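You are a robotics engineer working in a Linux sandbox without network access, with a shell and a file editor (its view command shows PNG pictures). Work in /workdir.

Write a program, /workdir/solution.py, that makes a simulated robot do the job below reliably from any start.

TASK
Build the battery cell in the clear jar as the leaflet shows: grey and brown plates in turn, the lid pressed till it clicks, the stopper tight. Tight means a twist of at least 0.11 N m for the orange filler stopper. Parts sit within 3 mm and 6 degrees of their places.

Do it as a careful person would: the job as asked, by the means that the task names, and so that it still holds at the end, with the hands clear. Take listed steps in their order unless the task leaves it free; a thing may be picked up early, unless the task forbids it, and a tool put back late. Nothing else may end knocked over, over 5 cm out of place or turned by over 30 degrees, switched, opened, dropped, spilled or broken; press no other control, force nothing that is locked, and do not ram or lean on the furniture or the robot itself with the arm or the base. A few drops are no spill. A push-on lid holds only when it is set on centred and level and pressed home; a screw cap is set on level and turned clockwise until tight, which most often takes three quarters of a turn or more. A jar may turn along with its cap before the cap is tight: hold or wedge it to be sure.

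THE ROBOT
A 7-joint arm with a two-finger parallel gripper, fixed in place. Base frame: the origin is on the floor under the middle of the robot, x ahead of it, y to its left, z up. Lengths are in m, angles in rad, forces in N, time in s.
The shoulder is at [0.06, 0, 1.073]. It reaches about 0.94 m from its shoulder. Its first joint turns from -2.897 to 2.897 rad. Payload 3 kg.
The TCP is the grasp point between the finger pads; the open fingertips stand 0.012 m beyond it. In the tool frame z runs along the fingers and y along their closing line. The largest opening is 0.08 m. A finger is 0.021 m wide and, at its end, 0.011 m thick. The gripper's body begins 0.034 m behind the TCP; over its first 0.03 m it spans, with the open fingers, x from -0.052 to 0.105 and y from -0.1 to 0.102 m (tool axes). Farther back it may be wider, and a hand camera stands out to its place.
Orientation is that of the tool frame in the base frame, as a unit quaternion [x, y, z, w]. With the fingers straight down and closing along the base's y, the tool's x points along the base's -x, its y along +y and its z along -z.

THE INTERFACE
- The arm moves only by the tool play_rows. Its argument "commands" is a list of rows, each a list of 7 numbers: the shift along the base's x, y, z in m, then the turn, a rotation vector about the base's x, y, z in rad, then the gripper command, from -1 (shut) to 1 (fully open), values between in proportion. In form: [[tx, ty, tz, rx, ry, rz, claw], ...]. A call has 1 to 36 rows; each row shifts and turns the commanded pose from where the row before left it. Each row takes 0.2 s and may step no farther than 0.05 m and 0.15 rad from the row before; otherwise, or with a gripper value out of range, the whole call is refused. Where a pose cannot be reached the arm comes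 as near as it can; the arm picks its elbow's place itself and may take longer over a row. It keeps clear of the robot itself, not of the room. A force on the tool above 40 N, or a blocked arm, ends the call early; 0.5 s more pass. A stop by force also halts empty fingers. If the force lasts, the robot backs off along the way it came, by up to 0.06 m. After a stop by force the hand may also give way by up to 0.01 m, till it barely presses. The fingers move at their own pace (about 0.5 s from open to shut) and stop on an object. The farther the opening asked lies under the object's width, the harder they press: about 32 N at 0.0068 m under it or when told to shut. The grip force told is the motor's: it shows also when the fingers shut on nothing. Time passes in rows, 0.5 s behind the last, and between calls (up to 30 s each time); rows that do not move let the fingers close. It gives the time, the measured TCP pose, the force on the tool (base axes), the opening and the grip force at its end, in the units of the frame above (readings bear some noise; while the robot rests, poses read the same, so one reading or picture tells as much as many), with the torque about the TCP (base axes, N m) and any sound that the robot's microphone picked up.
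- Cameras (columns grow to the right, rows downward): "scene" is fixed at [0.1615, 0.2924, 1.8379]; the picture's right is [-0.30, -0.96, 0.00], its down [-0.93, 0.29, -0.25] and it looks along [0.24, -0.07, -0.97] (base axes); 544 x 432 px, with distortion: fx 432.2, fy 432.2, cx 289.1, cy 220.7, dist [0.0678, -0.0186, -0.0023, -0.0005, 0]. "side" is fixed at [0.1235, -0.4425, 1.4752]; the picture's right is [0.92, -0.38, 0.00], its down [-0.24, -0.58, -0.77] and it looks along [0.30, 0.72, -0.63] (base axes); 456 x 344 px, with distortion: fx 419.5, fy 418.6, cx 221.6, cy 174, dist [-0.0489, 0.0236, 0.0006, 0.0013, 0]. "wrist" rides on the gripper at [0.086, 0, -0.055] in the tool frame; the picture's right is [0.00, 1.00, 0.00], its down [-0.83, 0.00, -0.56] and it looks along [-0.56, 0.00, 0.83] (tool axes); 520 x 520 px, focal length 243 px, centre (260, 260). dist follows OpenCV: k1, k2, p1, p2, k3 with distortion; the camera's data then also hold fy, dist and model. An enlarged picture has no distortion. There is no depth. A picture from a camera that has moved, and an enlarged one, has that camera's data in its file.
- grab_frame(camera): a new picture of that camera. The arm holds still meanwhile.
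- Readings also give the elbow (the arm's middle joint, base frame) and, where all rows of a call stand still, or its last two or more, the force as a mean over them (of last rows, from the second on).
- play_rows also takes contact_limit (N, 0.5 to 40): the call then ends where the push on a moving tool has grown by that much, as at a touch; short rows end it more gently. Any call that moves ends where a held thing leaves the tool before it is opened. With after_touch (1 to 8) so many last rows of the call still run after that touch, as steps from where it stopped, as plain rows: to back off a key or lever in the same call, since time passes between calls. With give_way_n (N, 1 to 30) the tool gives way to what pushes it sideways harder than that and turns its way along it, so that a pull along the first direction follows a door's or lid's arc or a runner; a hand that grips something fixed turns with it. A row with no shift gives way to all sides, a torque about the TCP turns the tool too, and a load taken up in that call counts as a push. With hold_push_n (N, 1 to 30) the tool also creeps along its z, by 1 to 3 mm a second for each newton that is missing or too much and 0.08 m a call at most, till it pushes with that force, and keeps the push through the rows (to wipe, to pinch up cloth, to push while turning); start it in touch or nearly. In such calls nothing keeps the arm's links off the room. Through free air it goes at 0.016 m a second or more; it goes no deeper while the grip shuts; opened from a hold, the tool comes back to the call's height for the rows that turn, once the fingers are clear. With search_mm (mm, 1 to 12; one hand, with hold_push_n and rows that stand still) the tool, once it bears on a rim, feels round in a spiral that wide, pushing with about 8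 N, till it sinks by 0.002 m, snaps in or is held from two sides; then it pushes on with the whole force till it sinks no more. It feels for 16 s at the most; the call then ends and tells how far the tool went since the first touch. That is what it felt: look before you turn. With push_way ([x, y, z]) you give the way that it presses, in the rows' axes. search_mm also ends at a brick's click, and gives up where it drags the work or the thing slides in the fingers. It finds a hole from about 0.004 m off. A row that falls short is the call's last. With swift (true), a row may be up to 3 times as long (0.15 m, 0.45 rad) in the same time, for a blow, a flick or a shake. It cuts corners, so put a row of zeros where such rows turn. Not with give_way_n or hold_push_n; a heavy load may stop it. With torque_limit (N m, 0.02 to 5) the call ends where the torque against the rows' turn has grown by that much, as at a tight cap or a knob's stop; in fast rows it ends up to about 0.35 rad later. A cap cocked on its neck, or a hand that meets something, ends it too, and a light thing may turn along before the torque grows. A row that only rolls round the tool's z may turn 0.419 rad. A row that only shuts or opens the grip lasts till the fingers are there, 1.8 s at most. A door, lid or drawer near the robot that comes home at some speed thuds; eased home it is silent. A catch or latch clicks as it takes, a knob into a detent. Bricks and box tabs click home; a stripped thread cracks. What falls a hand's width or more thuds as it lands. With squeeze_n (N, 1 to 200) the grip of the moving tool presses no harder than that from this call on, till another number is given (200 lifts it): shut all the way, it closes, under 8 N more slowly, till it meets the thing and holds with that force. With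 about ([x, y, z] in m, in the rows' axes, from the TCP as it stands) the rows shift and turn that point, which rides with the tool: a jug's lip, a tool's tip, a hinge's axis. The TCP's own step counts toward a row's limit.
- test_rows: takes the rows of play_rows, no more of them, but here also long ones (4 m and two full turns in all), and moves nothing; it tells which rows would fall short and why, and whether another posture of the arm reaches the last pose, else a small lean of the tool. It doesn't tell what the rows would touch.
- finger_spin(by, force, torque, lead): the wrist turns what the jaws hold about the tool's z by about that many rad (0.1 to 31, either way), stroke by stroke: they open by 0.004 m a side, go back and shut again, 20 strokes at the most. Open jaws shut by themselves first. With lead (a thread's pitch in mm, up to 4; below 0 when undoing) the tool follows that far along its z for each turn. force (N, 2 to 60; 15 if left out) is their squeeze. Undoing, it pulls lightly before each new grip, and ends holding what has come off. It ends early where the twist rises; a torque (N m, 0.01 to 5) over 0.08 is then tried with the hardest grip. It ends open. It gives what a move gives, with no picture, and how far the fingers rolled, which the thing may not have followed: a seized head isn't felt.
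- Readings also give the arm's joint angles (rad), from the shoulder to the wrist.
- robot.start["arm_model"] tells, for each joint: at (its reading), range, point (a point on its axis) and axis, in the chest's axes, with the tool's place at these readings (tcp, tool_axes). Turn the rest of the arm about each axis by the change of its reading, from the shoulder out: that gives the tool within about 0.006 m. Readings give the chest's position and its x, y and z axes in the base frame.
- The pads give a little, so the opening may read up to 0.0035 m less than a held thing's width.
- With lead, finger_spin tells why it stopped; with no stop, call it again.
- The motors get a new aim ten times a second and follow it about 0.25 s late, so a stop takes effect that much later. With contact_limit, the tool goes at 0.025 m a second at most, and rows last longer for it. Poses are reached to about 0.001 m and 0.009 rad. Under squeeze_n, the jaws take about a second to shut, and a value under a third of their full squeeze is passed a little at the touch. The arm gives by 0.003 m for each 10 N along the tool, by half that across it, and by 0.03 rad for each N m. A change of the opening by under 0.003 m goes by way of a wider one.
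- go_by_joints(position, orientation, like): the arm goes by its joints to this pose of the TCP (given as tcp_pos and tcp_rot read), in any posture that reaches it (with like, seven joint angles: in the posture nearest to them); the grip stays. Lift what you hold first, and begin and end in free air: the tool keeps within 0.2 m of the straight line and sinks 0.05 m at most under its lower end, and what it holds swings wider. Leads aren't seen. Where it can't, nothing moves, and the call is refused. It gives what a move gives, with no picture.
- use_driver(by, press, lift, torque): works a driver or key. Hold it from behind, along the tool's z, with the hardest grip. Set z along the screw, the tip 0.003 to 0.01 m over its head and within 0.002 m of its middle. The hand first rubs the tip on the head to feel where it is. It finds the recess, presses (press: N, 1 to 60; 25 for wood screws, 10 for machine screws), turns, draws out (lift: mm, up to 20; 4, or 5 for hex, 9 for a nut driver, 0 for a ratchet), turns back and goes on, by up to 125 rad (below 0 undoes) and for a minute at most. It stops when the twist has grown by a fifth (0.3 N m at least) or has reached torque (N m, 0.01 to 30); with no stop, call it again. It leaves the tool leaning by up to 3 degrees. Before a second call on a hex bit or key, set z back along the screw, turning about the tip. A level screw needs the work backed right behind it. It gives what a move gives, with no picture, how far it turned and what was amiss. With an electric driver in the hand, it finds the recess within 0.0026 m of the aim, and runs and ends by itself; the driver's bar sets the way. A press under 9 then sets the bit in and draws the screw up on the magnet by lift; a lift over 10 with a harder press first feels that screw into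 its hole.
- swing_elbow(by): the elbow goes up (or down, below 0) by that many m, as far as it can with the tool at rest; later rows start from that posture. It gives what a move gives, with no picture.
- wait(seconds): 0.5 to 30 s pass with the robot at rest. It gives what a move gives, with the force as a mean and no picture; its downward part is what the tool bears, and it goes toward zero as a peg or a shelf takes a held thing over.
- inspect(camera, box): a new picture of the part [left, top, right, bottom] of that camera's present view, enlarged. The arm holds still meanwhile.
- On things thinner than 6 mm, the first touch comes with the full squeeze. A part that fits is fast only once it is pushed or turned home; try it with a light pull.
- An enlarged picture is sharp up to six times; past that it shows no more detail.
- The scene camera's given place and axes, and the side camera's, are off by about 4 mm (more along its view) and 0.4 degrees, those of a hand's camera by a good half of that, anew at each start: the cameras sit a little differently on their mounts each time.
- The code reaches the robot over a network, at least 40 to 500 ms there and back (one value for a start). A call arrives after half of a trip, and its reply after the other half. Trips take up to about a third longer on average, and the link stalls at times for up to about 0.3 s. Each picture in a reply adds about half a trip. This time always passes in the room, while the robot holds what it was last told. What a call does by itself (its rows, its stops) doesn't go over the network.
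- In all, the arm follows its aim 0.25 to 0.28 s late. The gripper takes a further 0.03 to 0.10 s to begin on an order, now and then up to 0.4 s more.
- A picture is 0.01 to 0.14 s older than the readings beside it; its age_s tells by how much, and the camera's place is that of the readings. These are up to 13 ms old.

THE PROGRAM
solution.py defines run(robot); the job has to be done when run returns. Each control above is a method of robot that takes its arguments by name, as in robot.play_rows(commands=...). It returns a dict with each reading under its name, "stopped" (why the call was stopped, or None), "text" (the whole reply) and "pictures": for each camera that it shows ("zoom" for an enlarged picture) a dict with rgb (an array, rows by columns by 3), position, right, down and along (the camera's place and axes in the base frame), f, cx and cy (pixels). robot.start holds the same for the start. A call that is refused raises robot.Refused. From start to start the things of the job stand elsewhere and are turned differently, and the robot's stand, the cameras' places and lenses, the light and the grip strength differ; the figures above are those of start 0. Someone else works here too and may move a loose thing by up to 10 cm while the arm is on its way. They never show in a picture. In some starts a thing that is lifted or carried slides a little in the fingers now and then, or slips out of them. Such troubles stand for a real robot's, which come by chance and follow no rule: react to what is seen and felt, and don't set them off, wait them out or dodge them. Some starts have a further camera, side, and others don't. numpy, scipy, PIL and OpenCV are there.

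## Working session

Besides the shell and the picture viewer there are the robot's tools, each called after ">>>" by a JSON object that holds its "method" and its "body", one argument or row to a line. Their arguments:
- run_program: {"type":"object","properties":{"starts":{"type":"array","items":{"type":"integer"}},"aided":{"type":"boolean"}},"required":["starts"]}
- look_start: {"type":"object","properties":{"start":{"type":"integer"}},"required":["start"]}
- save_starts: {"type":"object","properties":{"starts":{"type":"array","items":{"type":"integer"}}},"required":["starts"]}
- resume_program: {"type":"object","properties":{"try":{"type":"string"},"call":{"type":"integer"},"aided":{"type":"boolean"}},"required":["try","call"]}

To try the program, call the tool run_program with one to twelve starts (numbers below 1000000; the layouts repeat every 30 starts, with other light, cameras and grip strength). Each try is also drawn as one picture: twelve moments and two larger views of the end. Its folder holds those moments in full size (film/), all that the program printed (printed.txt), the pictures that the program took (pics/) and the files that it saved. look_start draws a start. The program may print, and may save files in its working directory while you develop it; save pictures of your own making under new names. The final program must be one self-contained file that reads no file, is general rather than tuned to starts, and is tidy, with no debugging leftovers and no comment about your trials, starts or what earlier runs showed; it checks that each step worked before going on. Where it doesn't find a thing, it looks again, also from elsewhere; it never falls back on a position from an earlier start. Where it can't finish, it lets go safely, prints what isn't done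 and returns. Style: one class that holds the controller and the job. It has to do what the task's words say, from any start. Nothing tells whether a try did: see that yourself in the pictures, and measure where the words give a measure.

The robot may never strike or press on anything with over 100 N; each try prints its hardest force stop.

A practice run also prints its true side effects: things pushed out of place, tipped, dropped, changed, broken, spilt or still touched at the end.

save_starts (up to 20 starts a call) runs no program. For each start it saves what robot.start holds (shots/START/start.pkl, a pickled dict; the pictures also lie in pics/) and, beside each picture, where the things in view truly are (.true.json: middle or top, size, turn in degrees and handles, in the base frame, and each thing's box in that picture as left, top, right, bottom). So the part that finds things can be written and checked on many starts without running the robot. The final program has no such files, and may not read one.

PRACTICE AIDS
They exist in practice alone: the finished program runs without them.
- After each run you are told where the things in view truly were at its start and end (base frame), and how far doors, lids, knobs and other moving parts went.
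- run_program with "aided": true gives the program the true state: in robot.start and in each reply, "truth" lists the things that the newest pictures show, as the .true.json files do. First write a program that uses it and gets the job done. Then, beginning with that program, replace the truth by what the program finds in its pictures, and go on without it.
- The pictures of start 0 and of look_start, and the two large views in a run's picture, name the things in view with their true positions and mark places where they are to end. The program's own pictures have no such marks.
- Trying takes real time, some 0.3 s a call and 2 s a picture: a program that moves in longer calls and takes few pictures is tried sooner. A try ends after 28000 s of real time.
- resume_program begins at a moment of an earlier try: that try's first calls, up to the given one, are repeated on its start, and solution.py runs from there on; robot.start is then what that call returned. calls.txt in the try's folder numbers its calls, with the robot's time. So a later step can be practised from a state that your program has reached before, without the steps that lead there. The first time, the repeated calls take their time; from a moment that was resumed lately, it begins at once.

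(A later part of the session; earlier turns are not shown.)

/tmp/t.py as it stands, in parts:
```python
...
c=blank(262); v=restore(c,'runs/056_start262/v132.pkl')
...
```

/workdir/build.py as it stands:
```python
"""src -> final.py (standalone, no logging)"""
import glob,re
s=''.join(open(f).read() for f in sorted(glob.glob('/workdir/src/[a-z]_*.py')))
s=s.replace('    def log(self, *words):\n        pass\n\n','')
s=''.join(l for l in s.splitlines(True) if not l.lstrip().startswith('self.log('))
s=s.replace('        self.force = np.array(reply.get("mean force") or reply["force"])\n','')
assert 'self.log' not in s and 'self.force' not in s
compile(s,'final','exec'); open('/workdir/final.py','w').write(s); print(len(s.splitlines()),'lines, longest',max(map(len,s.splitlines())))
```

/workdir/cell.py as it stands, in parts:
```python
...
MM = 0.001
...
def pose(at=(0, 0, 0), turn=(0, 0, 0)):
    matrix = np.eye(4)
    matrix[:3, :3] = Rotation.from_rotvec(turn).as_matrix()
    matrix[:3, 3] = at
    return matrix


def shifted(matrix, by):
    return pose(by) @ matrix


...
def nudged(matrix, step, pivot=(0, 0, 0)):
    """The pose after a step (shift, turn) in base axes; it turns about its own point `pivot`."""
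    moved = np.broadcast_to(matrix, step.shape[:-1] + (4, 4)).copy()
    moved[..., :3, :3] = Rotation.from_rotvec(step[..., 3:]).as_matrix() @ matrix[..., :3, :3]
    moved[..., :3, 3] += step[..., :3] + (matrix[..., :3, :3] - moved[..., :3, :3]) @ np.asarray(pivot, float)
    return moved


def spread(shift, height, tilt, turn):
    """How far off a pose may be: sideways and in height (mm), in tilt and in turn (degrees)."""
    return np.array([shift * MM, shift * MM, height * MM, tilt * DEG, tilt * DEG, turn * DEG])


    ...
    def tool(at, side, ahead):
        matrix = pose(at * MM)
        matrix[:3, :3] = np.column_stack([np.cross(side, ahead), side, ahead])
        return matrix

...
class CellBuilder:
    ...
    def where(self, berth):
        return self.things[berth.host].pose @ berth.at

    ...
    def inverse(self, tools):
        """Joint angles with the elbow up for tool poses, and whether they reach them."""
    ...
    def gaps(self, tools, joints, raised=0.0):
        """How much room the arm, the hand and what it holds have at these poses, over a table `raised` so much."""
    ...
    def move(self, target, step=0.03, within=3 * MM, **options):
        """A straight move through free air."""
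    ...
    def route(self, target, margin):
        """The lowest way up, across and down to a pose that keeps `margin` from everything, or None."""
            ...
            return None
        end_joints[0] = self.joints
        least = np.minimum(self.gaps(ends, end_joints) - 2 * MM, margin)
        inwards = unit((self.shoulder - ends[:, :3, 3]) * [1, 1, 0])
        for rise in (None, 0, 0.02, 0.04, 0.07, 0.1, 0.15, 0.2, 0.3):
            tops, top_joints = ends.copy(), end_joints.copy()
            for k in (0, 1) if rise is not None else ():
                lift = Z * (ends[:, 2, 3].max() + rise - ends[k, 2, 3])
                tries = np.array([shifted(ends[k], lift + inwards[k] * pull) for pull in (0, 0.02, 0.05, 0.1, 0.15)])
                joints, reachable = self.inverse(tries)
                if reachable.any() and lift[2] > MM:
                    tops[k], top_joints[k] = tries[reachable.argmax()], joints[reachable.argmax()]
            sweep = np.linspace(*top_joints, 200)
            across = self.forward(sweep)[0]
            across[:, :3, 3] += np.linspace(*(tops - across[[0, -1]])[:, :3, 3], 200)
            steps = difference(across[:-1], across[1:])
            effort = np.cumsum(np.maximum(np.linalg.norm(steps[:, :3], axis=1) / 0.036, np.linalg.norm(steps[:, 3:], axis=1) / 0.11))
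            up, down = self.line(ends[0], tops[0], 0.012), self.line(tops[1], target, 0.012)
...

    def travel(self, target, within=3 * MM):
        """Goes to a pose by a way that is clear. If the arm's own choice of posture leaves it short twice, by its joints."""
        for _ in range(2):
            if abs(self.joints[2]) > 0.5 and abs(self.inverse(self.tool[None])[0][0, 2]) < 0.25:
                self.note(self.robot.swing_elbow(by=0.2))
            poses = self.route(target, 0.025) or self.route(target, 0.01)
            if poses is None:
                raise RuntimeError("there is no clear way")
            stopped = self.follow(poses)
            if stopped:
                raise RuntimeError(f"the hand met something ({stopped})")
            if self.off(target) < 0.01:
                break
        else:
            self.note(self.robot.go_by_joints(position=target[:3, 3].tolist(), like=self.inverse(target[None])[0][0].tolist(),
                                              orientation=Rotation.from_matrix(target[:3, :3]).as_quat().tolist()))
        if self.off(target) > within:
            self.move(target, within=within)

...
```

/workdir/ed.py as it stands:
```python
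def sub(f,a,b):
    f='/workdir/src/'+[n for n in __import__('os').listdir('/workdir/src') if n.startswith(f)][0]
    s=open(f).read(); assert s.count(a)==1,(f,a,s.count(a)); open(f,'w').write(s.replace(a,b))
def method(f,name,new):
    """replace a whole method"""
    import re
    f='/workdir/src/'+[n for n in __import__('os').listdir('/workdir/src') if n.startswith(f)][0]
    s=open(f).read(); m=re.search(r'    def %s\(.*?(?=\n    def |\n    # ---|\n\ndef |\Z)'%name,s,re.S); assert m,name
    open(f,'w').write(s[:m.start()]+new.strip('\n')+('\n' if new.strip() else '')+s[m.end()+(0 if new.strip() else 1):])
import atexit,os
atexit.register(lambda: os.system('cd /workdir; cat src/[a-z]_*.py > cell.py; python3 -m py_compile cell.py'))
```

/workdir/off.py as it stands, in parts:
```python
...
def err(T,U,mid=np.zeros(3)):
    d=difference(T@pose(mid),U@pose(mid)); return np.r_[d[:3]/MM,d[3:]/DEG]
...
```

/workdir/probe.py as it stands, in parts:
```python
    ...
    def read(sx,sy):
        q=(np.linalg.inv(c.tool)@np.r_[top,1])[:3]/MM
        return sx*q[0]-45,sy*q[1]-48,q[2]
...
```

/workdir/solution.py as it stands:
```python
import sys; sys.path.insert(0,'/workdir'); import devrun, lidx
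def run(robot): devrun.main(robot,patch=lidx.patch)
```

```bash
cd /workdir; cat > /tmp/e.py <<'EOF'
from ed import *
sub('c','''                tries = np.array([shifted(ends[k], lift + inwards[k] * pull) for pull in (0, 0.02, 0.05, 0.1, 0.15)])
''','''                tries = np.array([shifted(ends[k], lift + inwards[k] * pull) @ pose(turn=Z * roll)
                                  for pull, roll in product((0, 0.02, 0.05, 0.1, 0.15), (0, 0.25, -0.25))])
''')
sub('c','''            if poses is None:
                raise RuntimeError("there is no clear way")
''','''            if poses is None:
                self.make_room()
                raise RuntimeError("there is no clear way")
''')
sub('c','''    def travel(self, target''','''    def make_room(self):
        """Takes the hand a little way to where it has more room, if there is such a way."""
        steps = self.random.normal(size=(100, 6)) * spread(20, 20, 5, 12) + np.r_[0.02 * Z, 0, 0, 0]
        ways = nudged(self.tool, np.concatenate([share * steps for share in (0.2, 0.4, 0.6, 0.8, 1)]))
        joints, reachable = self.inverse(ways)
        room = np.where(reachable & (np.abs(joints[:, 6] - self.joints[6]) < 1), self.gaps(ways, joints), -1).reshape(5, -1)
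        safe = room.min(0) > min(self.gaps(self.tool[None], self.joints[None])[0], 0.01) - MM
        if safe.any():
            self.move(nudged(self.tool, steps[safe][room[-1, safe].argmax()]), 0.008, contact_limit=8)

    def travel(self, target''')
EOF
python3 - < /tmp/e.py; cat >> /tmp/t.py <<'EOF'
import time
c.move=lambda t,*a,**k: print('move',err(c.tool,t),c.gaps(t[None],c.inverse(t[None])[0]),c.inverse(t[None]))
t=time.time()
for _ in range(4): c.make_room()
print(time.time()-t)
r=c.route(target,.025); print(np.array([np.r_[p[:3,3],c.inverse(p[None])[0][0]] for p in r]))
EOF
python3 - < /tmp/t.py | tail -42
```

```text
0.01 28
dict_keys(['position', 'right', 'down', 'along', 'f', 'cx', 'cy', 'age_s', 'rgb', 'tool', 'width', 'state'])
0 (array([[ 1.28,  0.71, -0.02,  1.68, -0.25,  1.16, -3.57]]), array([ True]))
0.02 (array([[ 1.27,  0.68,  0.  ,  1.68, -0.26,  1.19, -3.57]]), array([False]))
0.05 (array([[ 1.25,  0.63,  0.03,  1.68, -0.27,  1.24, -3.57]]), array([False]))
0.1 (array([[ 1.21,  0.55,  0.07,  1.67, -0.28,  1.33, -3.57]]), array([False]))
0.15 (array([[ 1.18,  0.49,  0.12,  1.63, -0.29,  1.43, -3.57]]), array([False]))
0.2 (array([[ 1.14,  0.44,  0.17,  1.57, -0.3 ,  1.54, -3.57]]), array([False]))
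0.3 (array([[ 1.07,  0.41,  0.28,  1.38, -0.32,  1.77, -3.57]]), array([False]))
move [-27.5   39.97  38.94  -1.9   -4.09 -11.63] [0.05] (array([[ 1.35,  0.78, -0.04,  1.44, -0.18,  1.39, -3.37]]), array([ True]))
move [-29.25  17.    57.01  -4.8   -0.51  -8.23] [0.05] (array([[ 1.34,  0.71, -0.03,  1.51, -0.17,  1.43, -3.47]]), array([ True]))
move [-41.06  20.89  54.62   7.32  -5.09   5.23] [0.05] (array([[ 1.4 ,  0.56, -0.06,  1.8 , -0.3 ,  1.06, -3.51]]), array([ True]))
move [-40.37  39.13  32.6   -6.97   0.58 -13.55] [0.05] (array([[ 1.34,  0.86, -0.02,  1.32, -0.11,  1.53, -3.4 ]]), array([ True]))
1.2254977226257324
[[ 0.28  0.56  0.85  1.31  0.65 -0.04  1.68 -0.23  1.21 -3.53]
 [ 0.28  0.56  0.88  1.31  0.59 -0.04  1.68 -0.23  1.27 -3.48]
 [ 0.28  0.56  0.92  1.3   0.54 -0.04  1.67 -0.23  1.34 -3.43]
 [ 0.28  0.56  0.96  1.3   0.49 -0.03  1.64 -0.22  1.41 -3.38]
 [ 0.28  0.55  0.95  1.28  0.48 -0.03  1.67 -0.18  1.37 -3.31]
 [ 0.28  0.55  0.95  1.26  0.46 -0.02  1.7  -0.14  1.35 -3.24]
 [ 0.28  0.54  0.95  1.24  0.44 -0.01  1.73 -0.1   1.32 -3.16]
 [ 0.28  0.54  0.95  1.22  0.42 -0.01  1.77 -0.06  1.28 -3.09]
 [ 0.28  0.54  0.95  1.2   0.4  -0.    1.79 -0.02  1.26 -3.02]
 [ 0.28  0.53  0.95  1.17  0.38  0.    1.83  0.03  1.22 -2.94]
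 [ 0.28  0.53  0.95  1.15  0.37  0.01  1.86  0.07  1.2  -2.88]
 [ 0.28  0.53  0.95  1.13  0.35  0.01  1.88  0.11  1.17 -2.81]
 [ 0.28  0.52  0.95  1.11  0.33  0.02  1.91  0.15  1.14 -2.74]
 [ 0.28  0.52  0.95  1.09  0.31  0.03  1.94  0.19  1.11 -2.67]
 [ 0.29  0.52  0.95  1.07  0.3   0.03  1.97  0.23  1.08 -2.61]
 [ 0.29  0.51  0.95  1.05  0.28  0.03  2.    0.27  1.06 -2.54]
 [ 0.29  0.51  0.95  1.04  0.26  0.04  2.03  0.3   1.03 -2.47]
 [ 0.29  0.51  0.95  1.02  0.24  0.04  2.06  0.34  1.   -2.4 ]
 [ 0.3   0.5   0.95  1.    0.23  0.05  2.08  0.38  0.97 -2.34]
 [ 0.3   0.5   0.95  0.98  0.21  0.05  2.11  0.42  0.95 -2.28]
 [ 0.31  0.49  0.95  0.97  0.19  0.05  2.14  0.46  0.92 -2.21]
 [ 0.31  0.49  0.95  0.95  0.18  0.05  2.17  0.5   0.89 -2.15]
 [ 0.31  0.48  0.96  0.93  0.16  0.06  2.2   0.54  0.87 -2.08]
 [ 0.32  0.48  0.96  0.92  0.15  0.06  2.22  0.57  0.84 -2.02]
 [ 0.32  0.47  0.96  0.91  0.13  0.06  2.25  0.61  0.82 -1.96]
 [ 0.33  0.46  0.96  0.89  0.11  0.06  2.28  0.65  0.79 -1.9 ]
 [ 0.33  0.46  0.96  0.89  0.11  0.06  2.28  0.65  0.79 -1.89]
 [ 0.33  0.46  0.94  0.88  0.15  0.07  2.29  0.68  0.75 -1.92]]
```

```bash
cd /workdir; python3 build.py; cp final.py final_057.py; cp final.py solution.py; rm -rf /tmp/src_057; cp -r src /tmp/src_057; python3 -c "import solution; print('ok')"; python3 -m pyflakes solution.py 2>&1 | head; grep -n "log(\|open(\|pickle" solution.py | head
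```

```text
1673 lines, longest 138
ok
python3.13: No module named pyflakes
658:        logs = np.log(rgb + 4) - self.table_shade
719:        reaches = [max(reach / 2.2 ** k, 1.2 * MM) for k in range(int(np.log(max(reach / MM, 1)) / 0.79) + 2)]
900:        logs = np.log(view.rgb[:330].reshape(-1, 3) + 4)
```

>>> {"method": "run_program", "body": {
  "starts": [289,290,291,292,293,294,295,296,297,298,299,300]
}}

```text
start 289: the program ran to its end; ended at 543 s after 262 calls; force stops 0; side effects: none; picture: runs/057_start289/film.png
truly, at the start (base frame, m): grey negative plate middle [0.064, 0.667, 0.794], turned -65.0 degrees; grey negative plate middle [0.101, 0.684, 0.794], turned -65.0 degrees; grey negative plate middle [0.137, 0.701, 0.794], turned -65.0 degrees; grey negative plate middle [0.173, 0.717, 0.794], turned -65.0 degrees; grey negative plate middle [0.209, 0.734, 0.794], turned -65.0 degrees; long post strap middle [-0.032, 0.614, 0.758], turned -52.0 degrees; brown positive plate middle [0.36, 0.263, 0.794], turned -38.0 degrees; brown positive plate middle [0.385, 0.295, 0.794], turned -38.0 degrees; brown positive plate middle [0.409, 0.326, 0.794], turned -38.0 degrees; brown positive plate middle [0.434, 0.357, 0.794], turned -38.0 degrees; short post strap middle [0.546, 0.515, 0.758], turned 6.0 degrees; black cell lid middle [0.358, 0.675, 0.767], turned -41.0 degrees; orange filler stopper middle [0.378, 0.583, 0.754], turned -48.0 degrees; clear cell jar middle [0.29, 0.502, 0.792], turned -45.0 degrees; grey plate board middle [0.137, 0.701, 0.753], turned -65.0 degrees
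truly, at the end (base frame, m): grey negative plate middle [0.313, 0.524, 0.808], turned -45.0 degrees; grey negative plate middle [0.301, 0.513, 0.808], turned -45.0 degrees; grey negative plate middle [0.29, 0.501, 0.808], turned -45.0 degrees; grey negative plate middle [0.279, 0.49, 0.808], turned -45.0 degrees; grey negative plate middle [0.268, 0.479, 0.808], turned -45.0 degrees; long post strap middle [0.273, 0.52, 0.867], turned -45.0 degrees; brown positive plate middle [0.306, 0.519, 0.808], turned -45.0 degrees; brown positive plate middle [0.295, 0.507, 0.808], turned -45.0 degrees; brown positive plate middle [0.284, 0.496, 0.808], turned -45.0 degrees; brown positive plate middle [0.273, 0.484, 0.808], turned -45.0 degrees; short post strap middle [0.308, 0.485, 0.867], turned -45.0 degrees; black cell lid middle [0.29, 0.502, 0.854], turned -45.0 degrees; orange filler stopper middle [0.29, 0.502, 0.887], turned -116.0 degrees; clear cell jar middle [0.29, 0.502, 0.792], turned -45.0 degrees; brown plate board middle [0.397, 0.31, 0.753], turned -38.0 degrees
The cell is built.

start 290: the program ran to its end; ended at 581 s after 277 calls; force stops 0; side effects: none; picture: runs/057_start290/film.png
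truly, at the start (base frame, m): grey negative plate middle [0.411, 0.525, 0.794], turned -105.0 degrees; grey negative plate middle [0.45, 0.514, 0.794], turned -105.0 degrees; grey negative plate middle [0.488, 0.504, 0.794], turned -105.0 degrees; grey negative plate middle [0.527, 0.493, 0.794], turned -105.0 degrees; grey negative plate middle [0.566, 0.482, 0.794], turned -105.0 degrees; long post strap middle [0.684, 0.511, 0.758], turned -149.0 degrees; brown positive plate middle [0.401, 0.046, 0.794], turned -121.0 degrees; brown positive plate middle [0.435, 0.026, 0.794], turned -121.0 degrees; brown positive plate middle [0.47, 0.006, 0.794], turned -121.0 degrees; brown positive plate middle [0.504, -0.015, 0.794], turned -121.0 degrees; short post strap middle [0.731, 0.095, 0.758], turned -84.0 degrees; black cell lid middle [0.698, 0.314, 0.767], turned 15.0 degrees; orange filler stopper middle [0.678, 0.425, 0.754], turned 96.0 degrees; brown plate board middle [0.453, 0.016, 0.753], turned -121.0 degrees; clear cell jar middle [0.51, 0.25, 0.792], turned -90.0 degrees; vent rest middle [0.655, 0.17, 0.748], turned -90.0 degrees
truly, at the end (base frame, m): grey negative plate middle [0.542, 0.25, 0.808], turned -91.0 degrees; grey negative plate middle [0.526, 0.25, 0.808], turned -91.0 degrees; grey negative plate middle [0.51, 0.25, 0.808], turned -91.0 degrees; grey negative plate middle [0.494, 0.251, 0.808], turned -90.0 degrees; grey negative plate middle [0.478, 0.251, 0.808], turned -90.0 degrees; long post strap middle [0.51, 0.275, 0.867], turned -91.0 degrees; brown positive plate middle [0.534, 0.25, 0.808], turned -90.0 degrees; brown positive plate middle [0.518, 0.25, 0.808], turned -91.0 degrees; brown positive plate middle [0.502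, 0.25, 0.808], turned -90.0 degrees; brown positive plate middle [0.486, 0.251, 0.808], turned -90.0 degrees; short post strap middle [0.509, 0.226, 0.867], turned -91.0 degrees; black cell lid middle [0.51, 0.25, 0.854], turned -91.0 degrees; orange filler stopper middle [0.51, 0.25, 0.887], turned 127.0 degrees; clear cell jar middle [0.51, 0.25, 0.792], turned -90.0 degrees; brown plate board middle [0.452, 0.016, 0.753], turned -121.0 degrees
The cell is built.

start 291: the program ran to its end; ended at 685 s after 267 calls; force stops 0; side effects: none; picture: runs/057_start291/film.png
truly, at the start (base frame, m): grey negative plate middle [0.481, 0.519, 0.794], turned -109.0 degrees; grey negative plate middle [0.519, 0.506, 0.794], turned -109.0 degrees; grey negative plate middle [0.557, 0.493, 0.794], turned -109.0 degrees; grey negative plate middle [0.595, 0.481, 0.794], turned -109.0 degrees; grey negative plate middle [0.632, 0.468, 0.794], turned -109.0 degrees; long post strap middle [0.742, 0.553, 0.758], turned -33.0 degrees; brown positive plate middle [0.592, 0.06, 0.794], turned -75.0 degrees; brown positive plate middle [0.631, 0.07, 0.794], turned -75.0 degrees; brown positive plate middle [0.669, 0.08, 0.794], turned -75.0 degrees; brown positive plate middle [0.708, 0.09, 0.794], turned -75.0 degrees; short post strap middle [0.418, 0.027, 0.758], turned 167.0 degrees; black cell lid middle [0.747, 0.393, 0.767], turned 2.0 degrees; orange filler stopper middle [0.432, 0.288, 0.754], turned -141.0 degrees
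truly, at the end (base frame, m): grey negative plate middle [0.592, 0.3, 0.808], turned -90.0 degrees; grey negative plate middle [0.576, 0.3, 0.808], turned -90.0 degrees; grey negative plate middle [0.56, 0.3, 0.808], turned -90.0 degrees; grey negative plate middle [0.544, 0.301, 0.808], turned -90.0 degrees; grey negative plate middle [0.528, 0.3, 0.808], turned -90.0 degrees; long post strap middle [0.559, 0.325, 0.867], turned -90.0 degrees; brown positive plate middle [0.584, 0.3, 0.808], turned -90.0 degrees; brown positive plate middle [0.567, 0.3, 0.808], turned -90.0 degrees; brown positive plate middle [0.552, 0.301, 0.808], turned -90.0 degrees; brown positive plate middle [0.535, 0.301, 0.808], turned -90.0 degrees; short post strap middle [0.56, 0.276, 0.867], turned -91.0 degrees; black cell lid middle [0.56, 0.3, 0.854], turned -90.0 degrees; orange filler stopper middle [0.56, 0.3, 0.887], turned -51.0 degrees; clear cell jar middle [0.56, 0.3, 0.792], turned -90.0 degrees
The cell is built.

start 292: the program ran to its end; ended at 697 s after 279 calls; force stops 0; side effects: none; picture: runs/057_start292/film.png
truly, at the start (base frame, m): grey negative plate middle [0.064, 0.541, 0.794], turned -56.0 degrees; grey negative plate middle [0.097, 0.563, 0.794], turned -56.0 degrees; grey negative plate middle [0.131, 0.586, 0.794], turned -56.0 degrees; grey negative plate middle [0.164, 0.608, 0.794], turned -56.0 degrees; grey negative plate middle [0.197, 0.63, 0.794], turned -56.0 degrees; long post strap middle [0.285, 0.736, 0.758], turned -68.0 degrees; brown positive plate middle [0.432, 0.198, 0.794], turned -57.0 degrees; brown positive plate middle [0.466, 0.22, 0.794], turned -57.0 degrees; brown positive plate middle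 [0.499, 0.243, 0.794], turned -57.0 degrees; brown positive plate middle [0.532, 0.265, 0.794], turned -57.0 degrees; short post strap middle [0.578, 0.417, 0.758], turned -89.0 degrees; black cell lid middle [0.36, 0.646, 0.767], turned 46.0 degrees; orange filler stopper middle [0.277, 0.549, 0.754], turned -75.0 degrees; clear cell jar middle [0.325, 0.467, 0.792], turned -45.0 degrees; vent rest middle [0.484, 0.513, 0.748], turned -45.0 degrees; brown plate board middle [0.482, 0.232, 0.753], turned -57.0 degrees
truly, at the end (base frame, m): grey negative plate middle [0.348, 0.489, 0.808], turned -45.0 degrees; grey negative plate middle [0.337, 0.478, 0.808], turned -45.0 degrees; grey negative plate middle [0.325, 0.466, 0.808], turned -45.0 degrees; grey negative plate middle [0.314, 0.455, 0.808], turned -45.0 degrees; grey negative plate middle [0.303, 0.444, 0.808], turned -45.0 degrees; long post strap middle [0.308, 0.484, 0.867], turned -45.0 degrees; brown positive plate middle [0.342, 0.483, 0.808], turned -45.0 degrees; brown positive plate middle [0.33, 0.472, 0.808], turned -45.0 degrees; brown positive plate middle [0.319, 0.461, 0.808], turned -45.0 degrees; brown positive plate middle [0.308, 0.45, 0.808], turned -45.0 degrees; short post strap middle [0.343, 0.449, 0.867], turned -45.0 degrees; black cell lid middle [0.325, 0.466, 0.854], turned -45.0 degrees; orange filler stopper middle [0.325, 0.466, 0.887], turned 128.0 degrees; clear cell jar middle [0.325, 0.466, 0.792], turned -45.0 degrees
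The cell is built.

start 293: the program ran to its end; ended at 691 s after 299 calls; force stops 0; side effects: none; picture: runs/057_start293/film.png
truly, at the start (base frame, m): grey negative plate middle [0.047, 0.531, 0.794], turned -59.0 degrees; grey negative plate middle [0.081, 0.552, 0.794], turned -59.0 degrees; grey negative plate middle [0.116, 0.573, 0.794], turned -59.0 degrees; grey negative plate middle [0.15, 0.593, 0.794], turned -59.0 degrees; grey negative plate middle [0.184, 0.614, 0.794], turned -59.0 degrees; long post strap middle [0.166, 0.839, 0.758], turned 154.0 degrees; brown positive plate middle [0.47, 0.319, 0.794], turned -25.0 degrees; brown positive plate middle [0.487, 0.355, 0.794], turned -25.0 degrees; brown positive plate middle [0.504, 0.391, 0.794], turned -25.0 degrees; brown positive plate middle [0.522, 0.427, 0.794], turned -25.0 degrees; short post strap middle [0.265, 0.338, 0.758], turned 88.0 degrees; black cell lid middle [0.325, 0.624, 0.767], turned 123.0 degrees; orange filler stopper middle [0.384, 0.252, 0.754], turned 44.0 degrees; clear cell jar middle [0.255, 0.467, 0.792], turned -45.0 degrees; vent rest middle [0.414, 0.513, 0.748], turned -45.0 degrees; brown plate board middle [0.496, 0.373, 0.753], turned -25.0 degrees
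truly, at the end (base frame, m): grey negative plate middle [0.277, 0.489, 0.808], turned -45.0 degrees; grey negative plate middle [0.265, 0.478, 0.808], turned -45.0 degrees; grey negative plate middle [0.254, 0.467, 0.808], turned -45.0 degrees; grey negative plate middle [0.242, 0.456, 0.808], turned -45.0 degrees; grey negative plate middle [0.231, 0.445, 0.808], turned -45.0 degrees; long post strap middle [0.235, 0.485, 0.867], turned 134.0 degrees; brown positive plate middle [0.271, 0.484, 0.808], turned -45.0 degrees; brown positive plate middle [0.259, 0.473, 0.808], turned -45.0 degrees; brown positive plate middle [0.248, 0.462, 0.808], turned -45.0 degrees; brown positive plate middle [0.237, 0.45, 0.808], turned -45.0 degrees; short post strap middle [0.271, 0.45, 0.867], turned 135.0 degrees; black cell lid middle [0.254, 0.467, 0.853], turned -45.0 degrees; orange filler stopper middle [0.254, 0.467, 0.887], turned 49.0 degrees; clear cell jar middle [0.254, 0.467, 0.792], turned -45.0 degrees; grey plate board middle [0.116, 0.573, 0.753], turned -59.0 degrees
Trying again, as the stopper is not where it was.
The cell is built.

start 294: the program ran to its end; ended at 743 s after 321 calls; force stops 0; side effects: none; picture: runs/057_start294/film.png
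truly, at the start (base frame, m): grey negative plate middle [0.419, 0.484, 0.794], turned -103.0 degrees; grey negative plate middle [0.458, 0.475, 0.794], turned -103.0 degrees; grey negative plate middle [0.497, 0.466, 0.794], turned -103.0 degrees; grey negative plate middle [0.536, 0.457, 0.794], turned -103.0 degrees; grey negative plate middle [0.575, 0.448, 0.794], turned -103.0 degrees; long post strap middle [0.595, 0.335, 0.758], turned 90.0 degrees; brown positive plate middle [0.65, -0.026, 0.794], turned -89.0 degrees; brown positive plate middle [0.69, -0.025, 0.794], turned -89.0 degrees; brown positive plate middle [0.73, -0.025, 0.794], turned -89.0 degrees; brown positive plate middle [0.77, -0.025, 0.794], turned -89.0 degrees; short post strap middle [0.57, -0.078, 0.758], turned 125.0 degrees; black cell lid middle [0.728, 0.292, 0.767], turned 45.0 degrees; orange filler stopper middle [0.424, 0.344, 0.754], turned 35.0 degrees; clear cell jar middle [0.56, 0.2, 0.792], turned -90.0 degrees
truly, at the end (base frame, m): grey negative plate middle [0.592, 0.2, 0.808], turned -90.0 degrees; grey negative plate middle [0.576, 0.201, 0.808], turned -90.0 degrees; grey negative plate middle [0.56, 0.2, 0.808], turned -90.0 degrees; grey negative plate middle [0.544, 0.2, 0.808], turned -90.0 degrees; grey negative plate middle [0.528, 0.201, 0.808], turned -90.0 degrees; long post strap middle [0.561, 0.225, 0.867], turned 90.0 degrees; brown positive plate middle [0.584, 0.2, 0.808], turned -90.0 degrees; brown positive plate middle [0.568, 0.2, 0.808], turned -90.0 degrees; brown positive plate middle [0.552, 0.2, 0.808], turned -90.0 degrees; brown positive plate middle [0.536, 0.2, 0.808], turned -90.0 degrees; short post strap middle [0.56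, 0.176, 0.867], turned 90.0 degrees; black cell lid middle [0.56, 0.2, 0.853], turned -90.0 degrees; orange filler stopper middle [0.56, 0.2, 0.887], turned -16.0 degrees; clear cell jar middle [0.56, 0.2, 0.792], turned -90.0 degrees
Trying again, as the brown plate 1 slipped out of the fingers.
Trying again, as the lid slipped out of the fingers.
The cell is built.

start 295: the program ran to its end; ended at 697 s after 299 calls; force stops 0; side effects: none; picture: runs/057_start295/film.png
truly, at the start (base frame, m): grey negative plate middle [0.151, 0.465, 0.794], turned -17.0 degrees; grey negative plate middle [0.163, 0.503, 0.794], turned -17.0 degrees; grey negative plate middle [0.175, 0.541, 0.794], turned -17.0 degrees; grey negative plate middle [0.187, 0.579, 0.794], turned -17.0 degrees; grey negative plate middle [0.199, 0.618, 0.794], turned -17.0 degrees; long post strap middle [0.097, 0.834, 0.758], turned 128.0 degrees; brown positive plate middle [0.464, 0.217, 0.794], turned -55.0 degrees; brown positive plate middle [0.497, 0.24, 0.794], turned -55.0 degrees; brown positive plate middle [0.529, 0.263, 0.794], turned -55.0 degrees; brown positive plate middle [0.562, 0.286, 0.794], turned -55.0 degrees; short post strap middle [0.549, 0.43, 0.758], turned 96.0 degrees; black cell lid middle [0.374, 0.671, 0.767], turned 69.0 degrees; orange filler stopper middle [0.414, 0.544, 0.754], turned -104.0 degrees; brown plate board middle [0.513, 0.251, 0.753], turned -55.0 degrees
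truly, at the end (base frame, m): grey negative plate middle [0.348, 0.489, 0.808], turned -45.0 degrees; grey negative plate middle [0.337, 0.477, 0.808], turned -45.0 degrees; grey negative plate middle [0.326, 0.466, 0.808], turned -45.0 degrees; grey negative plate middle [0.315, 0.455, 0.808], turned -45.0 degrees; grey negative plate middle [0.303, 0.444, 0.808], turned -45.0 degrees; long post strap middle [0.308, 0.484, 0.867], turned 135.0 degrees; brown positive plate middle [0.343, 0.483, 0.808], turned -45.0 degrees; brown positive plate middle [0.332, 0.472, 0.808], turned -45.0 degrees; brown positive plate middle [0.32, 0.461, 0.808], turned -45.0 degrees; brown positive plate middle [0.309, 0.45, 0.808], turned -45.0 degrees; short post strap middle [0.344, 0.45, 0.867], turned 134.0 degrees; black cell lid middle [0.325, 0.466, 0.854], turned -45.0 degrees; orange filler stopper middle [0.325, 0.466, 0.887], turned 164.0 degrees; clear cell jar middle [0.325, 0.466, 0.792], turned -45.0 degrees; grey plate board middle [0.175, 0.541, 0.753], turned -17.0 degrees
Trying again, as the short strap is not where it was.
The cell is built.

start 296: the program ran to its end; ended at 681 s after 309 calls; force stops 0; side effects: none; picture: runs/057_start296/film.png
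truly, at the start (base frame, m): grey negative plate middle [0.005, 0.695, 0.794], turned -29.0 degrees; grey negative plate middle [0.024, 0.73, 0.794], turned -29.0 degrees; grey negative plate middle [0.044, 0.765, 0.794], turned -29.0 degrees; grey negative plate middle [0.063, 0.8, 0.794], turned -29.0 degrees; grey negative plate middle [0.083, 0.835, 0.794], turned -29.0 degrees; long post strap middle [0.127, 0.676, 0.758], turned -63.0 degrees; brown positive plate middle [0.37, 0.452, 0.794], turned -76.0 degrees; brown positive plate middle [0.409, 0.461, 0.794], turned -76.0 degrees; brown positive plate middle [0.448, 0.471, 0.794], turned -76.0 degrees; brown positive plate middle [0.487, 0.481, 0.794], turned -76.0 degrees; short post strap middle [0.595, 0.308, 0.758], turned -20.0 degrees; black cell lid middle [0.292, 0.799, 0.767], turned 153.0 degrees; orange filler stopper middle [0.137, 0.575, 0.754], turned 179.0 degrees; brown plate board middle [0.429, 0.466, 0.753], turned -76.0 degrees; clear cell jar middle [0.255, 0.608, 0.792], turned -45.0 degrees
truly, at the end (base frame, m): grey negative plate middle [0.278, 0.63, 0.808], turned -46.0 degrees; grey negative plate middle [0.267, 0.619, 0.808], turned -45.0 degrees; grey negative plate middle [0.255, 0.608, 0.808], turned -45.0 degrees; grey negative plate middle [0.244, 0.596, 0.808], turned -46.0 degrees; grey negative plate middle [0.232, 0.585, 0.808], turned -46.0 degrees; long post strap middle [0.237, 0.625, 0.867], turned -45.0 degrees; brown positive plate middle [0.272, 0.625, 0.808], turned -46.0 degrees; brown positive plate middle [0.26, 0.614, 0.808], turned -46.0 degrees; brown positive plate middle [0.249, 0.602, 0.808], turned -46.0 degrees; brown positive plate middle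 [0.237, 0.591, 0.808], turned -46.0 degrees; short post strap middle [0.273, 0.59, 0.867], turned -46.0 degrees; black cell lid middle [0.255, 0.608, 0.854], turned -46.0 degrees; orange filler stopper middle [0.255, 0.608, 0.887], turned -95.0 degrees; clear cell jar middle [0.255, 0.608, 0.792], turned -46.0 degrees
The cell is built.

start 297: the program ran to its end; ended at 556 s after 277 calls; force stops 0; side effects: none; picture: runs/057_start297/film.png
truly, at the start (base frame, m): grey negative plate middle [0.358, 0.357, 0.794], turned -94.0 degrees; grey negative plate middle [0.398, 0.354, 0.794], turned -94.0 degrees; grey negative plate middle [0.438, 0.351, 0.794], turned -94.0 degrees; grey negative plate middle [0.477, 0.348, 0.794], turned -94.0 degrees; grey negative plate middle [0.517, 0.345, 0.794], turned -94.0 degrees; long post strap middle [0.47, 0.55, 0.758], turned -156.0 degrees; brown positive plate middle [0.498, -0.098, 0.794], turned -107.0 degrees; brown positive plate middle [0.537, -0.11, 0.794], turned -107.0 degrees; brown positive plate middle [0.575, -0.121, 0.794], turned -107.0 degrees; brown positive plate middle [0.613, -0.133, 0.794], turned -107.0 degrees; short post strap middle [0.379, -0.077, 0.758], turned 117.0 degrees; black cell lid middle [0.63, 0.266, 0.767], turned -62.0 degrees; orange filler stopper middle [0.619, 0.144, 0.754], turned 107.0 degrees; clear cell jar middle [0.46, 0.1, 0.792], turned -90.0 degrees; grey plate board middle [0.438, 0.351, 0.753], turned -94.0 degrees; vent rest middle [0.605, 0.02, 0.748], turned -90.0 degrees
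truly, at the end (base frame, m): grey negative plate middle [0.491, 0.1, 0.808], turned -90.0 degrees; grey negative plate middle [0.476, 0.1, 0.808], turned -90.0 degrees; grey negative plate middle [0.459, 0.1, 0.808], turned -90.0 degrees; grey negative plate middle [0.444, 0.1, 0.808], turned -90.0 degrees; grey negative plate middle [0.428, 0.1, 0.808], turned -90.0 degrees; long post strap middle [0.46, 0.125, 0.867], turned 90.0 degrees; brown positive plate middle [0.484, 0.101, 0.808], turned -90.0 degrees; brown positive plate middle [0.468, 0.101, 0.808], turned -90.0 degrees; brown positive plate middle [0.452, 0.101, 0.808], turned -90.0 degrees; brown positive plate middle [0.436, 0.1, 0.808], turned -90.0 degrees; short post strap middle [0.46, 0.076, 0.867], turned 89.0 degrees; black cell lid middle [0.46, 0.1, 0.854], turned -89.0 degrees; orange filler stopper middle [0.459, 0.1, 0.887], turned 130.0 degrees; clear cell jar middle [0.46, 0.1, 0.792], turned -90.0 degrees; vent rest middle [0.605, 0.02, 0.748], turned -90.0 degrees
The cell is built.

start 298: the program ran to its end; ended at 604 s after 285 calls; force stops 0; side effects: none; picture: runs/057_start298/film.png
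truly, at the start (base frame, m): grey negative plate middle [0.54, 0.44, 0.794], turned -90.0 degrees; grey negative plate middle [0.58, 0.44, 0.794], turned -90.0 degrees; grey negative plate middle [0.62, 0.44, 0.794], turned -90.0 degrees; grey negative plate middle [0.66, 0.44, 0.794], turned -90.0 degrees; grey negative plate middle [0.7, 0.44, 0.794], turned -90.0 degrees; long post strap middle [0.576, 0.537, 0.758], turned -68.0 degrees; brown positive plate middle [0.51, -0.006, 0.794], turned -81.0 degrees; brown positive plate middle [0.549, 0.0, 0.794], turned -81.0 degrees; brown positive plate middle [0.589, 0.007, 0.794], turned -81.0 degrees; brown positive plate middle [0.628, 0.013, 0.794], turned -81.0 degrees; short post strap middle [0.522, -0.117, 0.758], turned -73.0 degrees; black cell lid middle [0.781, 0.292, 0.767], turned 25.0 degrees; orange filler stopper middle [0.686, -0.223, 0.754], turned -36.0 degrees; brown plate board middle [0.569, 0.003, 0.753], turned -81.0 degrees
truly, at the end (base frame, m): grey negative plate middle [0.642, 0.2, 0.808], turned -90.0 degrees; grey negative plate middle [0.626, 0.201, 0.808], turned -90.0 degrees; grey negative plate middle [0.61, 0.201, 0.808], turned -90.0 degrees; grey negative plate middle [0.594, 0.2, 0.808], turned -90.0 degrees; grey negative plate middle [0.578, 0.2, 0.808], turned -90.0 degrees; long post strap middle [0.609, 0.225, 0.867], turned -89.0 degrees; brown positive plate middle [0.634, 0.2, 0.808], turned -90.0 degrees; brown positive plate middle [0.618, 0.201, 0.808], turned -90.0 degrees; brown positive plate middle [0.602, 0.201, 0.808], turned -90.0 degrees; brown positive plate middle [0.586, 0.2, 0.808], turned -90.0 degrees; short post strap middle [0.609, 0.175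, 0.867], turned -91.0 degrees; black cell lid middle [0.609, 0.2, 0.854], turned -90.0 degrees; orange filler stopper middle [0.609, 0.2, 0.887], turned 45.0 degrees; clear cell jar middle [0.61, 0.2, 0.792], turned -90.0 degrees; brown plate board middle [0.569, 0.003, 0.753], turned -81.0 degrees
Trying again, as the brown plate 2 slipped out of the fingers.
The cell is built.

start 299: the program ran to its end; ended at 555 s after 273 calls; force stops 0; side effects: none; picture: runs/057_start299/film.png
truly, at the start (base frame, m): grey negative plate middle [0.018, 0.501, 0.794], turned -42.0 degrees; grey negative plate middle [0.044, 0.531, 0.794], turned -42.0 degrees; grey negative plate middle [0.071, 0.561, 0.794], turned -42.0 degrees; grey negative plate middle [0.098, 0.59, 0.794], turned -42.0 degrees; grey negative plate middle [0.125, 0.62, 0.794], turned -42.0 degrees; long post strap middle [-0.092, 0.773, 0.758], turned -62.0 degrees; brown positive plate middle [0.323, 0.201, 0.794], turned -36.0 degrees; brown positive plate middle [0.346, 0.233, 0.794], turned -36.0 degrees; brown positive plate middle [0.37, 0.266, 0.794], turned -36.0 degrees; brown positive plate middle [0.393, 0.298, 0.794], turned -36.0 degrees; short post strap middle [0.592, 0.405, 0.758], turned 67.0 degrees; black cell lid middle [0.19, 0.34, 0.767], turned 55.0 degrees; orange filler stopper middle [0.365, 0.642, 0.754], turned 134.0 degrees; grey plate board middle [0.071, 0.561, 0.753], turned -42.0 degrees; clear cell jar middle [0.255, 0.467, 0.792], turned -45.0 degrees
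truly, at the end (base frame, m): grey negative plate middle [0.277, 0.489, 0.808], turned -45.0 degrees; grey negative plate middle [0.266, 0.477, 0.808], turned -45.0 degrees; grey negative plate middle [0.255, 0.466, 0.808], turned -45.0 degrees; grey negative plate middle [0.243, 0.456, 0.808], turned -45.0 degrees; grey negative plate middle [0.231, 0.444, 0.808], turned -45.0 degrees; long post strap middle [0.237, 0.484, 0.867], turned -46.0 degrees; brown positive plate middle [0.272, 0.483, 0.808], turned -45.0 degrees; brown positive plate middle [0.261, 0.472, 0.808], turned -45.0 degrees; brown positive plate middle [0.249, 0.461, 0.808], turned -45.0 degrees; brown positive plate middle [0.238, 0.449, 0.808], turned -45.0 degrees; short post strap middle [0.272, 0.449, 0.867], turned 135.0 degrees; black cell lid middle [0.255, 0.466, 0.853], turned -45.0 degrees; orange filler stopper middle [0.254, 0.466, 0.887], turned 168.0 degrees; clear cell jar middle [0.255, 0.466, 0.792], turned -45.0 degrees; brown plate board middle [0.358, 0.249, 0.753], turned -36.0 degrees
The cell is built.

start 300: the program ran to its end; ended at 610 s after 287 calls; force stops 0; side effects: none; picture: runs/057_start300/film.png
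truly, at the start (base frame, m): grey negative plate middle [0.325, 0.494, 0.794], turned -107.0 degrees; grey negative plate middle [0.364, 0.482, 0.794], turned -107.0 degrees; grey negative plate middle [0.402, 0.47, 0.794], turned -107.0 degrees; grey negative plate middle [0.44, 0.458, 0.794], turned -107.0 degrees; grey negative plate middle [0.478, 0.446, 0.794], turned -107.0 degrees; long post strap middle [0.658, 0.623, 0.758], turned -113.0 degrees; brown positive plate middle [0.4, -0.024, 0.794], turned -104.0 degrees; brown positive plate middle [0.438, -0.034, 0.794], turned -104.0 degrees; brown positive plate middle [0.477, -0.044, 0.794], turned -104.0 degrees; brown positive plate middle [0.516, -0.054, 0.794], turned -104.0 degrees; short post strap middle [0.331, 0.217, 0.758], turned -96.0 degrees; black cell lid middle [0.742, 0.04, 0.767], turned 116.0 degrees; orange filler stopper middle [0.611, 0.173, 0.754], turned 15.0 degrees; grey plate board middle [0.402, 0.47, 0.753], turned -107.0 degrees; clear cell jar middle [0.46, 0.25, 0.792], turned -90.0 degrees
truly, at the end (base frame, m): grey negative plate middle [0.492, 0.25, 0.808], turned -90.0 degrees; grey negative plate middle [0.476, 0.25, 0.808], turned -90.0 degrees; grey negative plate middle [0.46, 0.251, 0.808], turned -90.0 degrees; grey negative plate middle [0.444, 0.251, 0.808], turned -90.0 degrees; grey negative plate middle [0.428, 0.251, 0.808], turned -90.0 degrees; long post strap middle [0.459, 0.276, 0.867], turned 89.0 degrees; brown positive plate middle [0.484, 0.251, 0.808], turned -90.0 degrees; brown positive plate middle [0.467, 0.25, 0.808], turned -90.0 degrees; brown positive plate middle [0.452, 0.25, 0.808], turned -90.0 degrees; brown positive plate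 middle [0.435, 0.25, 0.808], turned -90.0 degrees; short post strap middle [0.46, 0.226, 0.867], turned -90.0 degrees; black cell lid middle [0.46, 0.25, 0.854], turned -90.0 degrees; orange filler stopper middle [0.46, 0.25, 0.887], turned -75.0 degrees; clear cell jar middle [0.46, 0.25, 0.792], turned -90.0 degrees
The cell is built.
```

View /workdir/runs/057_start292/film.png

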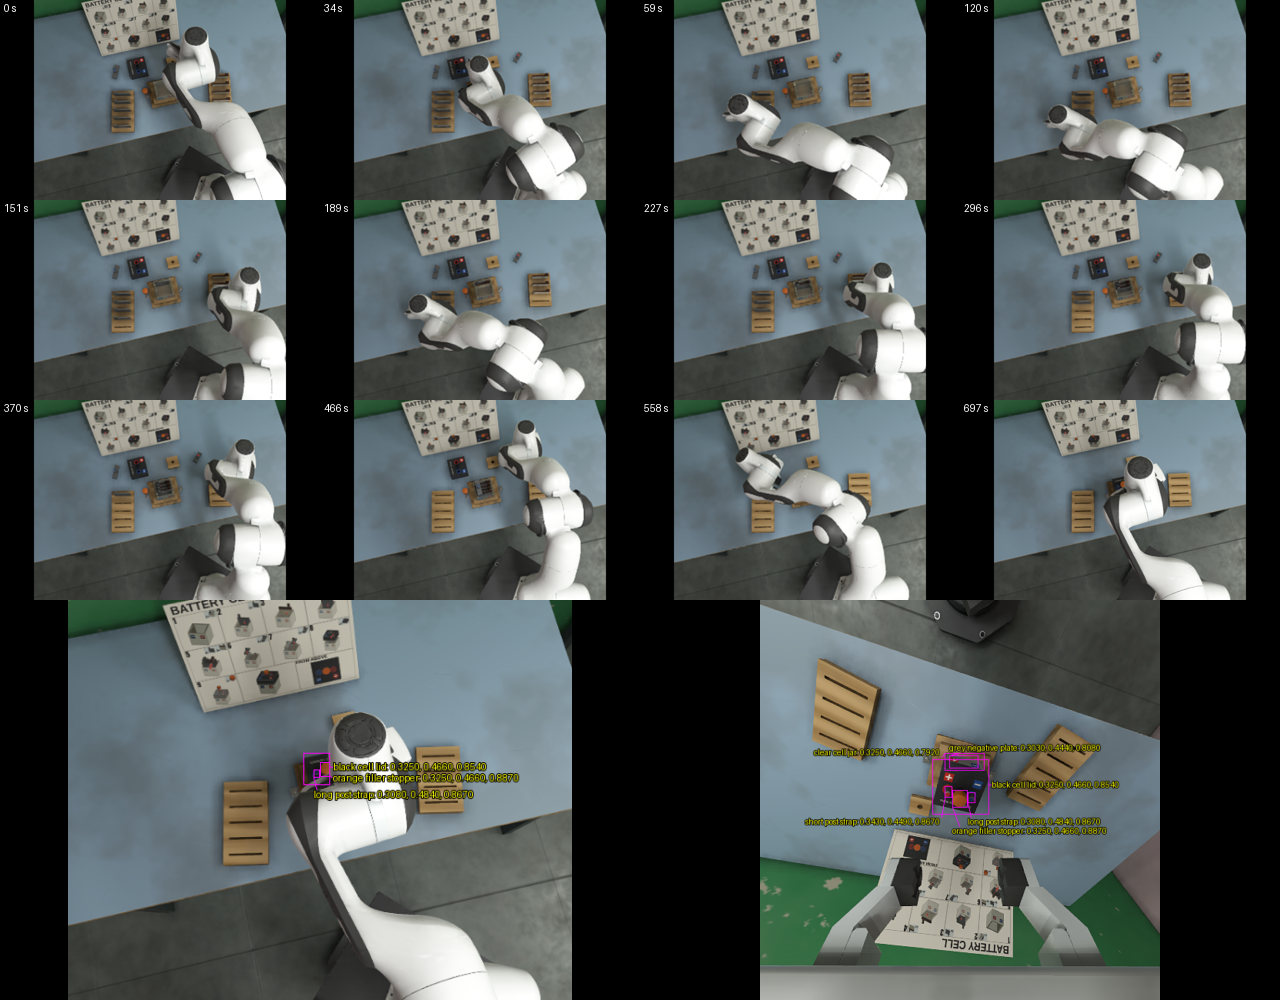

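```bash
cd /workdir; sed -n 1,24p solution.py; grep -n "#" solution.py | cut -c1-170; grep -n "^class \|^def " solution.py | cut -c1-60 | tr '\n' ';'; python3 - <<'EOF'
import ast,re
src=open('solution.py').read(); t=ast.parse(src)
names=[n.name for n in ast.walk(t) if isinstance(n,ast.FunctionDef)]
for n in t.body:
    if isinstance(n,ast.Assign):
        names+=[x.id for tg in n.targets for x in ast.walk(tg) if isinstance(x,ast.Name)]
    if isinstance(n,(ast.Import,ast.ImportFrom)): names+=[a.asname or a.name for a in n.names]
print('\nunused:',[n for n in names if len(re.findall(r'\b'+n+r'\b',src))<2])
for f in ast.walk(t):
    if isinstance(f,ast.FunctionDef):
        st={x.id for x in ast.walk(f) if isinstance(x,ast.Name) and isinstance(x.ctx,ast.Store)}
        ld={x.id for x in ast.walk(f) if isinstance(x,ast.Name) and isinstance(x.ctx,ast.Load)}
        u=(st|{a.arg for a in f.args.args})-ld-{'_','self'}
        if u: print(f.name,u)
EOF
```

```text
"""Builds the battery cell: nine plates in turn, two straps, the lid and the filler stopper.

Every thing on the table has a model made of convex pieces. The models are searched for by
colour, fitted to the edges in the wrist camera's pictures, and used to plan grasps and paths
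that keep clear of everything else. Poses are 4 x 4 matrices in the base frame, in metres;
the models are written in millimetres, with the origin in the middle of the underside.
"""
from itertools import product
from types import SimpleNamespace

import cv2
import numpy as np
from scipy.spatial import ConvexHull
from scipy.spatial.distance import cdist
from scipy.spatial.transform import Rotation

MM = 0.001
DEG = np.pi / 180
X, Y, Z = np.eye(3)
DOWN = np.diag([-1.0, 1.0, -1.0, 1.0])

TABLE, WOOD, LEAD, BLACK, BROWN, CREAM, RED, BLUE, ORANGE, ANY, GLASS = range(11)
SIGHTS = np.array([(np.sqrt(1 - z * z) * np.cos(2.39996 * i), np.sqrt(1 - z * z) * np.sin(2.39996 * i), z)
                   for i, z in enumerate(np.linspace(-0.995, 0.995, 200))])
228:                       *[(GLASS, block((75 * side, 97 * side), (-12, 12), (0, 6))) for side in (-1, 1)]),  # its steel tabs
241:# A finger and the hand's body: as they hide things in a picture, and as they have to keep clear of things.
250:# Tint (red over green, blue over green, brightness; as logarithms, against the table's) of each colour.
252:    ((0.02, -0.012, -0.25), (0.03, 0.022, 0.4)),  # table
253:    ((0.365, -0.475, -0.45), (0.035, 0.055, 0.35)),  # wood
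254:    ((0.135, -0.1, -0.65), (0.03, 0.025, 0.45)),  # lead
255:    ((0.12, -0.08, -1.25), (0.028, 0.024, 0.38)),  # black
256:    ((0.48, -0.33, -1.25), (0.05, 0.04, 0.35)),  # brown
257:    ((0.185, -0.21, -0.15), (0.035, 0.028, 0.33)),  # cream
258:    ((1.2, -0.21, -0.55), (0.22, 0.06, 0.3)),  # red
259:    ((-0.27, 0.38, -0.52), (0.1, 0.1, 0.3)),  # blue
260:    ((0.76, -0.88, -0.42), (0.06, 0.12, 0.3)))]  # orange
261:CRUISE = 0.09  # longer ways keep above all that stands this high, known or not
262:HOVER = 0.075  # the hand first stops this far before a grasp
263:APPROACH, RELEASE = 14 * MM, 7 * MM  # the fingers open by this much more than a part is wide
264:TABLE_HEIGHT = 0.74  # a first guess; the close look at the jar measures it
265:# Balls round the arm: back along the tool and radius; back along the forearm, out along the wrist's axis and radius.
270:# How a thing can rest on the table, as turns from upright.
277:# How a part may be set down to be taken anew. An overturned lid is righted by way of its side.
321:# Less certain grips, for parts that have fallen over or lie where the usual grips don't reach them.
363:# The parts in the leaflet's order, each with its seats. The plates go from the back slot to the front one.
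370:ATTEMPTS, COLLISIONS = 16, 4  # the job is given up after so many tries at one step, or collisions in all
371:TWIST, PITCH = 0.16, 3  # the stopper is turned until this torque (N m); its thread's pitch (mm)
373:SPIN_START = -1.7  # the last joint's angle from which it has room for whole strokes
374:SCREWED_DOWN = 47.3 * MM  # a tight stopper stands so high over the lid's rim
375:LOOSE_SQUEEZES = (10, 7, 5, 4)  # N: enough to hold a part, too little to keep it from swinging
376:AWKWARD = 5  # a grip that strains more is avoided if there is another way
377:DETOUR = 6  # the cost of setting a part down to take it anew, as against the strain of a grip
434:    # ------------------------------------------------------------------ the arm
619:    # ------------------------------------------------------------------ seeing
663:        agreement[..., LEAD] = np.maximum(agreement[..., LEAD], 0.7 * agreement[..., BLACK])  # lead looks black in shade
773:        expected[glassy] = np.maximum(expected[glassy], chance[glassy, CREAM, None])  # glass looks milky
776:        gain[blended, LEAD] = np.minimum(gain[blended, LEAD], 0)  # any outline against the table looks grey
864:    # ------------------------------------------------------------------ finding things
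953:            chance[:, CREAM] = np.maximum(chance[:, CREAM], 0.7 * chance[:, BROWN])  # cream looks brown in shade
968:            gathered = max(gathered, most * (support * share - 0.25))  # clear edges make up for doubtful colours
1004:        for thing in loose * 2:  # each is easier to tell once the others are known
1187:    # ------------------------------------------------------------------ planning grasps
1306:        for other in self.placed():  # a thing that fell may have pushed the loose parts beside it
1314:    # ------------------------------------------------------------------ handling parts
1460:                self.squeeze(4)  # so that it can settle on its thread without prying at the lid
1473:                return True  # its thread has caught
1506:        if thing.kind == "lid":  # only its catches hold it all the way down
1512:    # ------------------------------------------------------------------ the job
1626:                self.spin(2 * np.pi * turns + 1, force=3)  # a light grip can't pry the lid off
27:def pose(at=(0, 0, 0), turn=(0, 0, 0)):;34:def shifted(matrix, by):;38:def place(matrix, points):;42:def lowest(shape, poses):;47:def difference(start, end):;53:def nudged(matrix, step, pivot=(0, 0, 0)):;61:def spread(shift, height, tilt, turn):;66:def unit(vectors):;70:def batches(entries, size):;75:def fittest(points, scores, radius, count):;82:def box_gaps(poses, halves, other_poses, other_halves):;92:def boxes_of(shape, poses, keep=slice(None)):;100:def point_gaps(points, boxes):;107:def gaps_between(moving, fixed):;119:def block(xs, ys, zs):;123:def drum(radius, zs, x=0.0):;129:def cast(shape, eye, rays, through_glass=False):;146:def make_shape(*solids):;179:def surface_spots(shape, triangles, count=500):;195:def plate_shape(colour):;202:def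 rack_shape(slots):;206:def strap_shape(length, colour):;211:def jar_shape():;218:def lid_shape():;283:def grip(centre, closing, lean, width, approach=-Z, floo;306:def compass(step):;355:def berths(host, at, turn, depth, symmetry=1, slides=(0,;380:class CellBuilder:;1672:def run(robot):;
unused: ['__init__']
```

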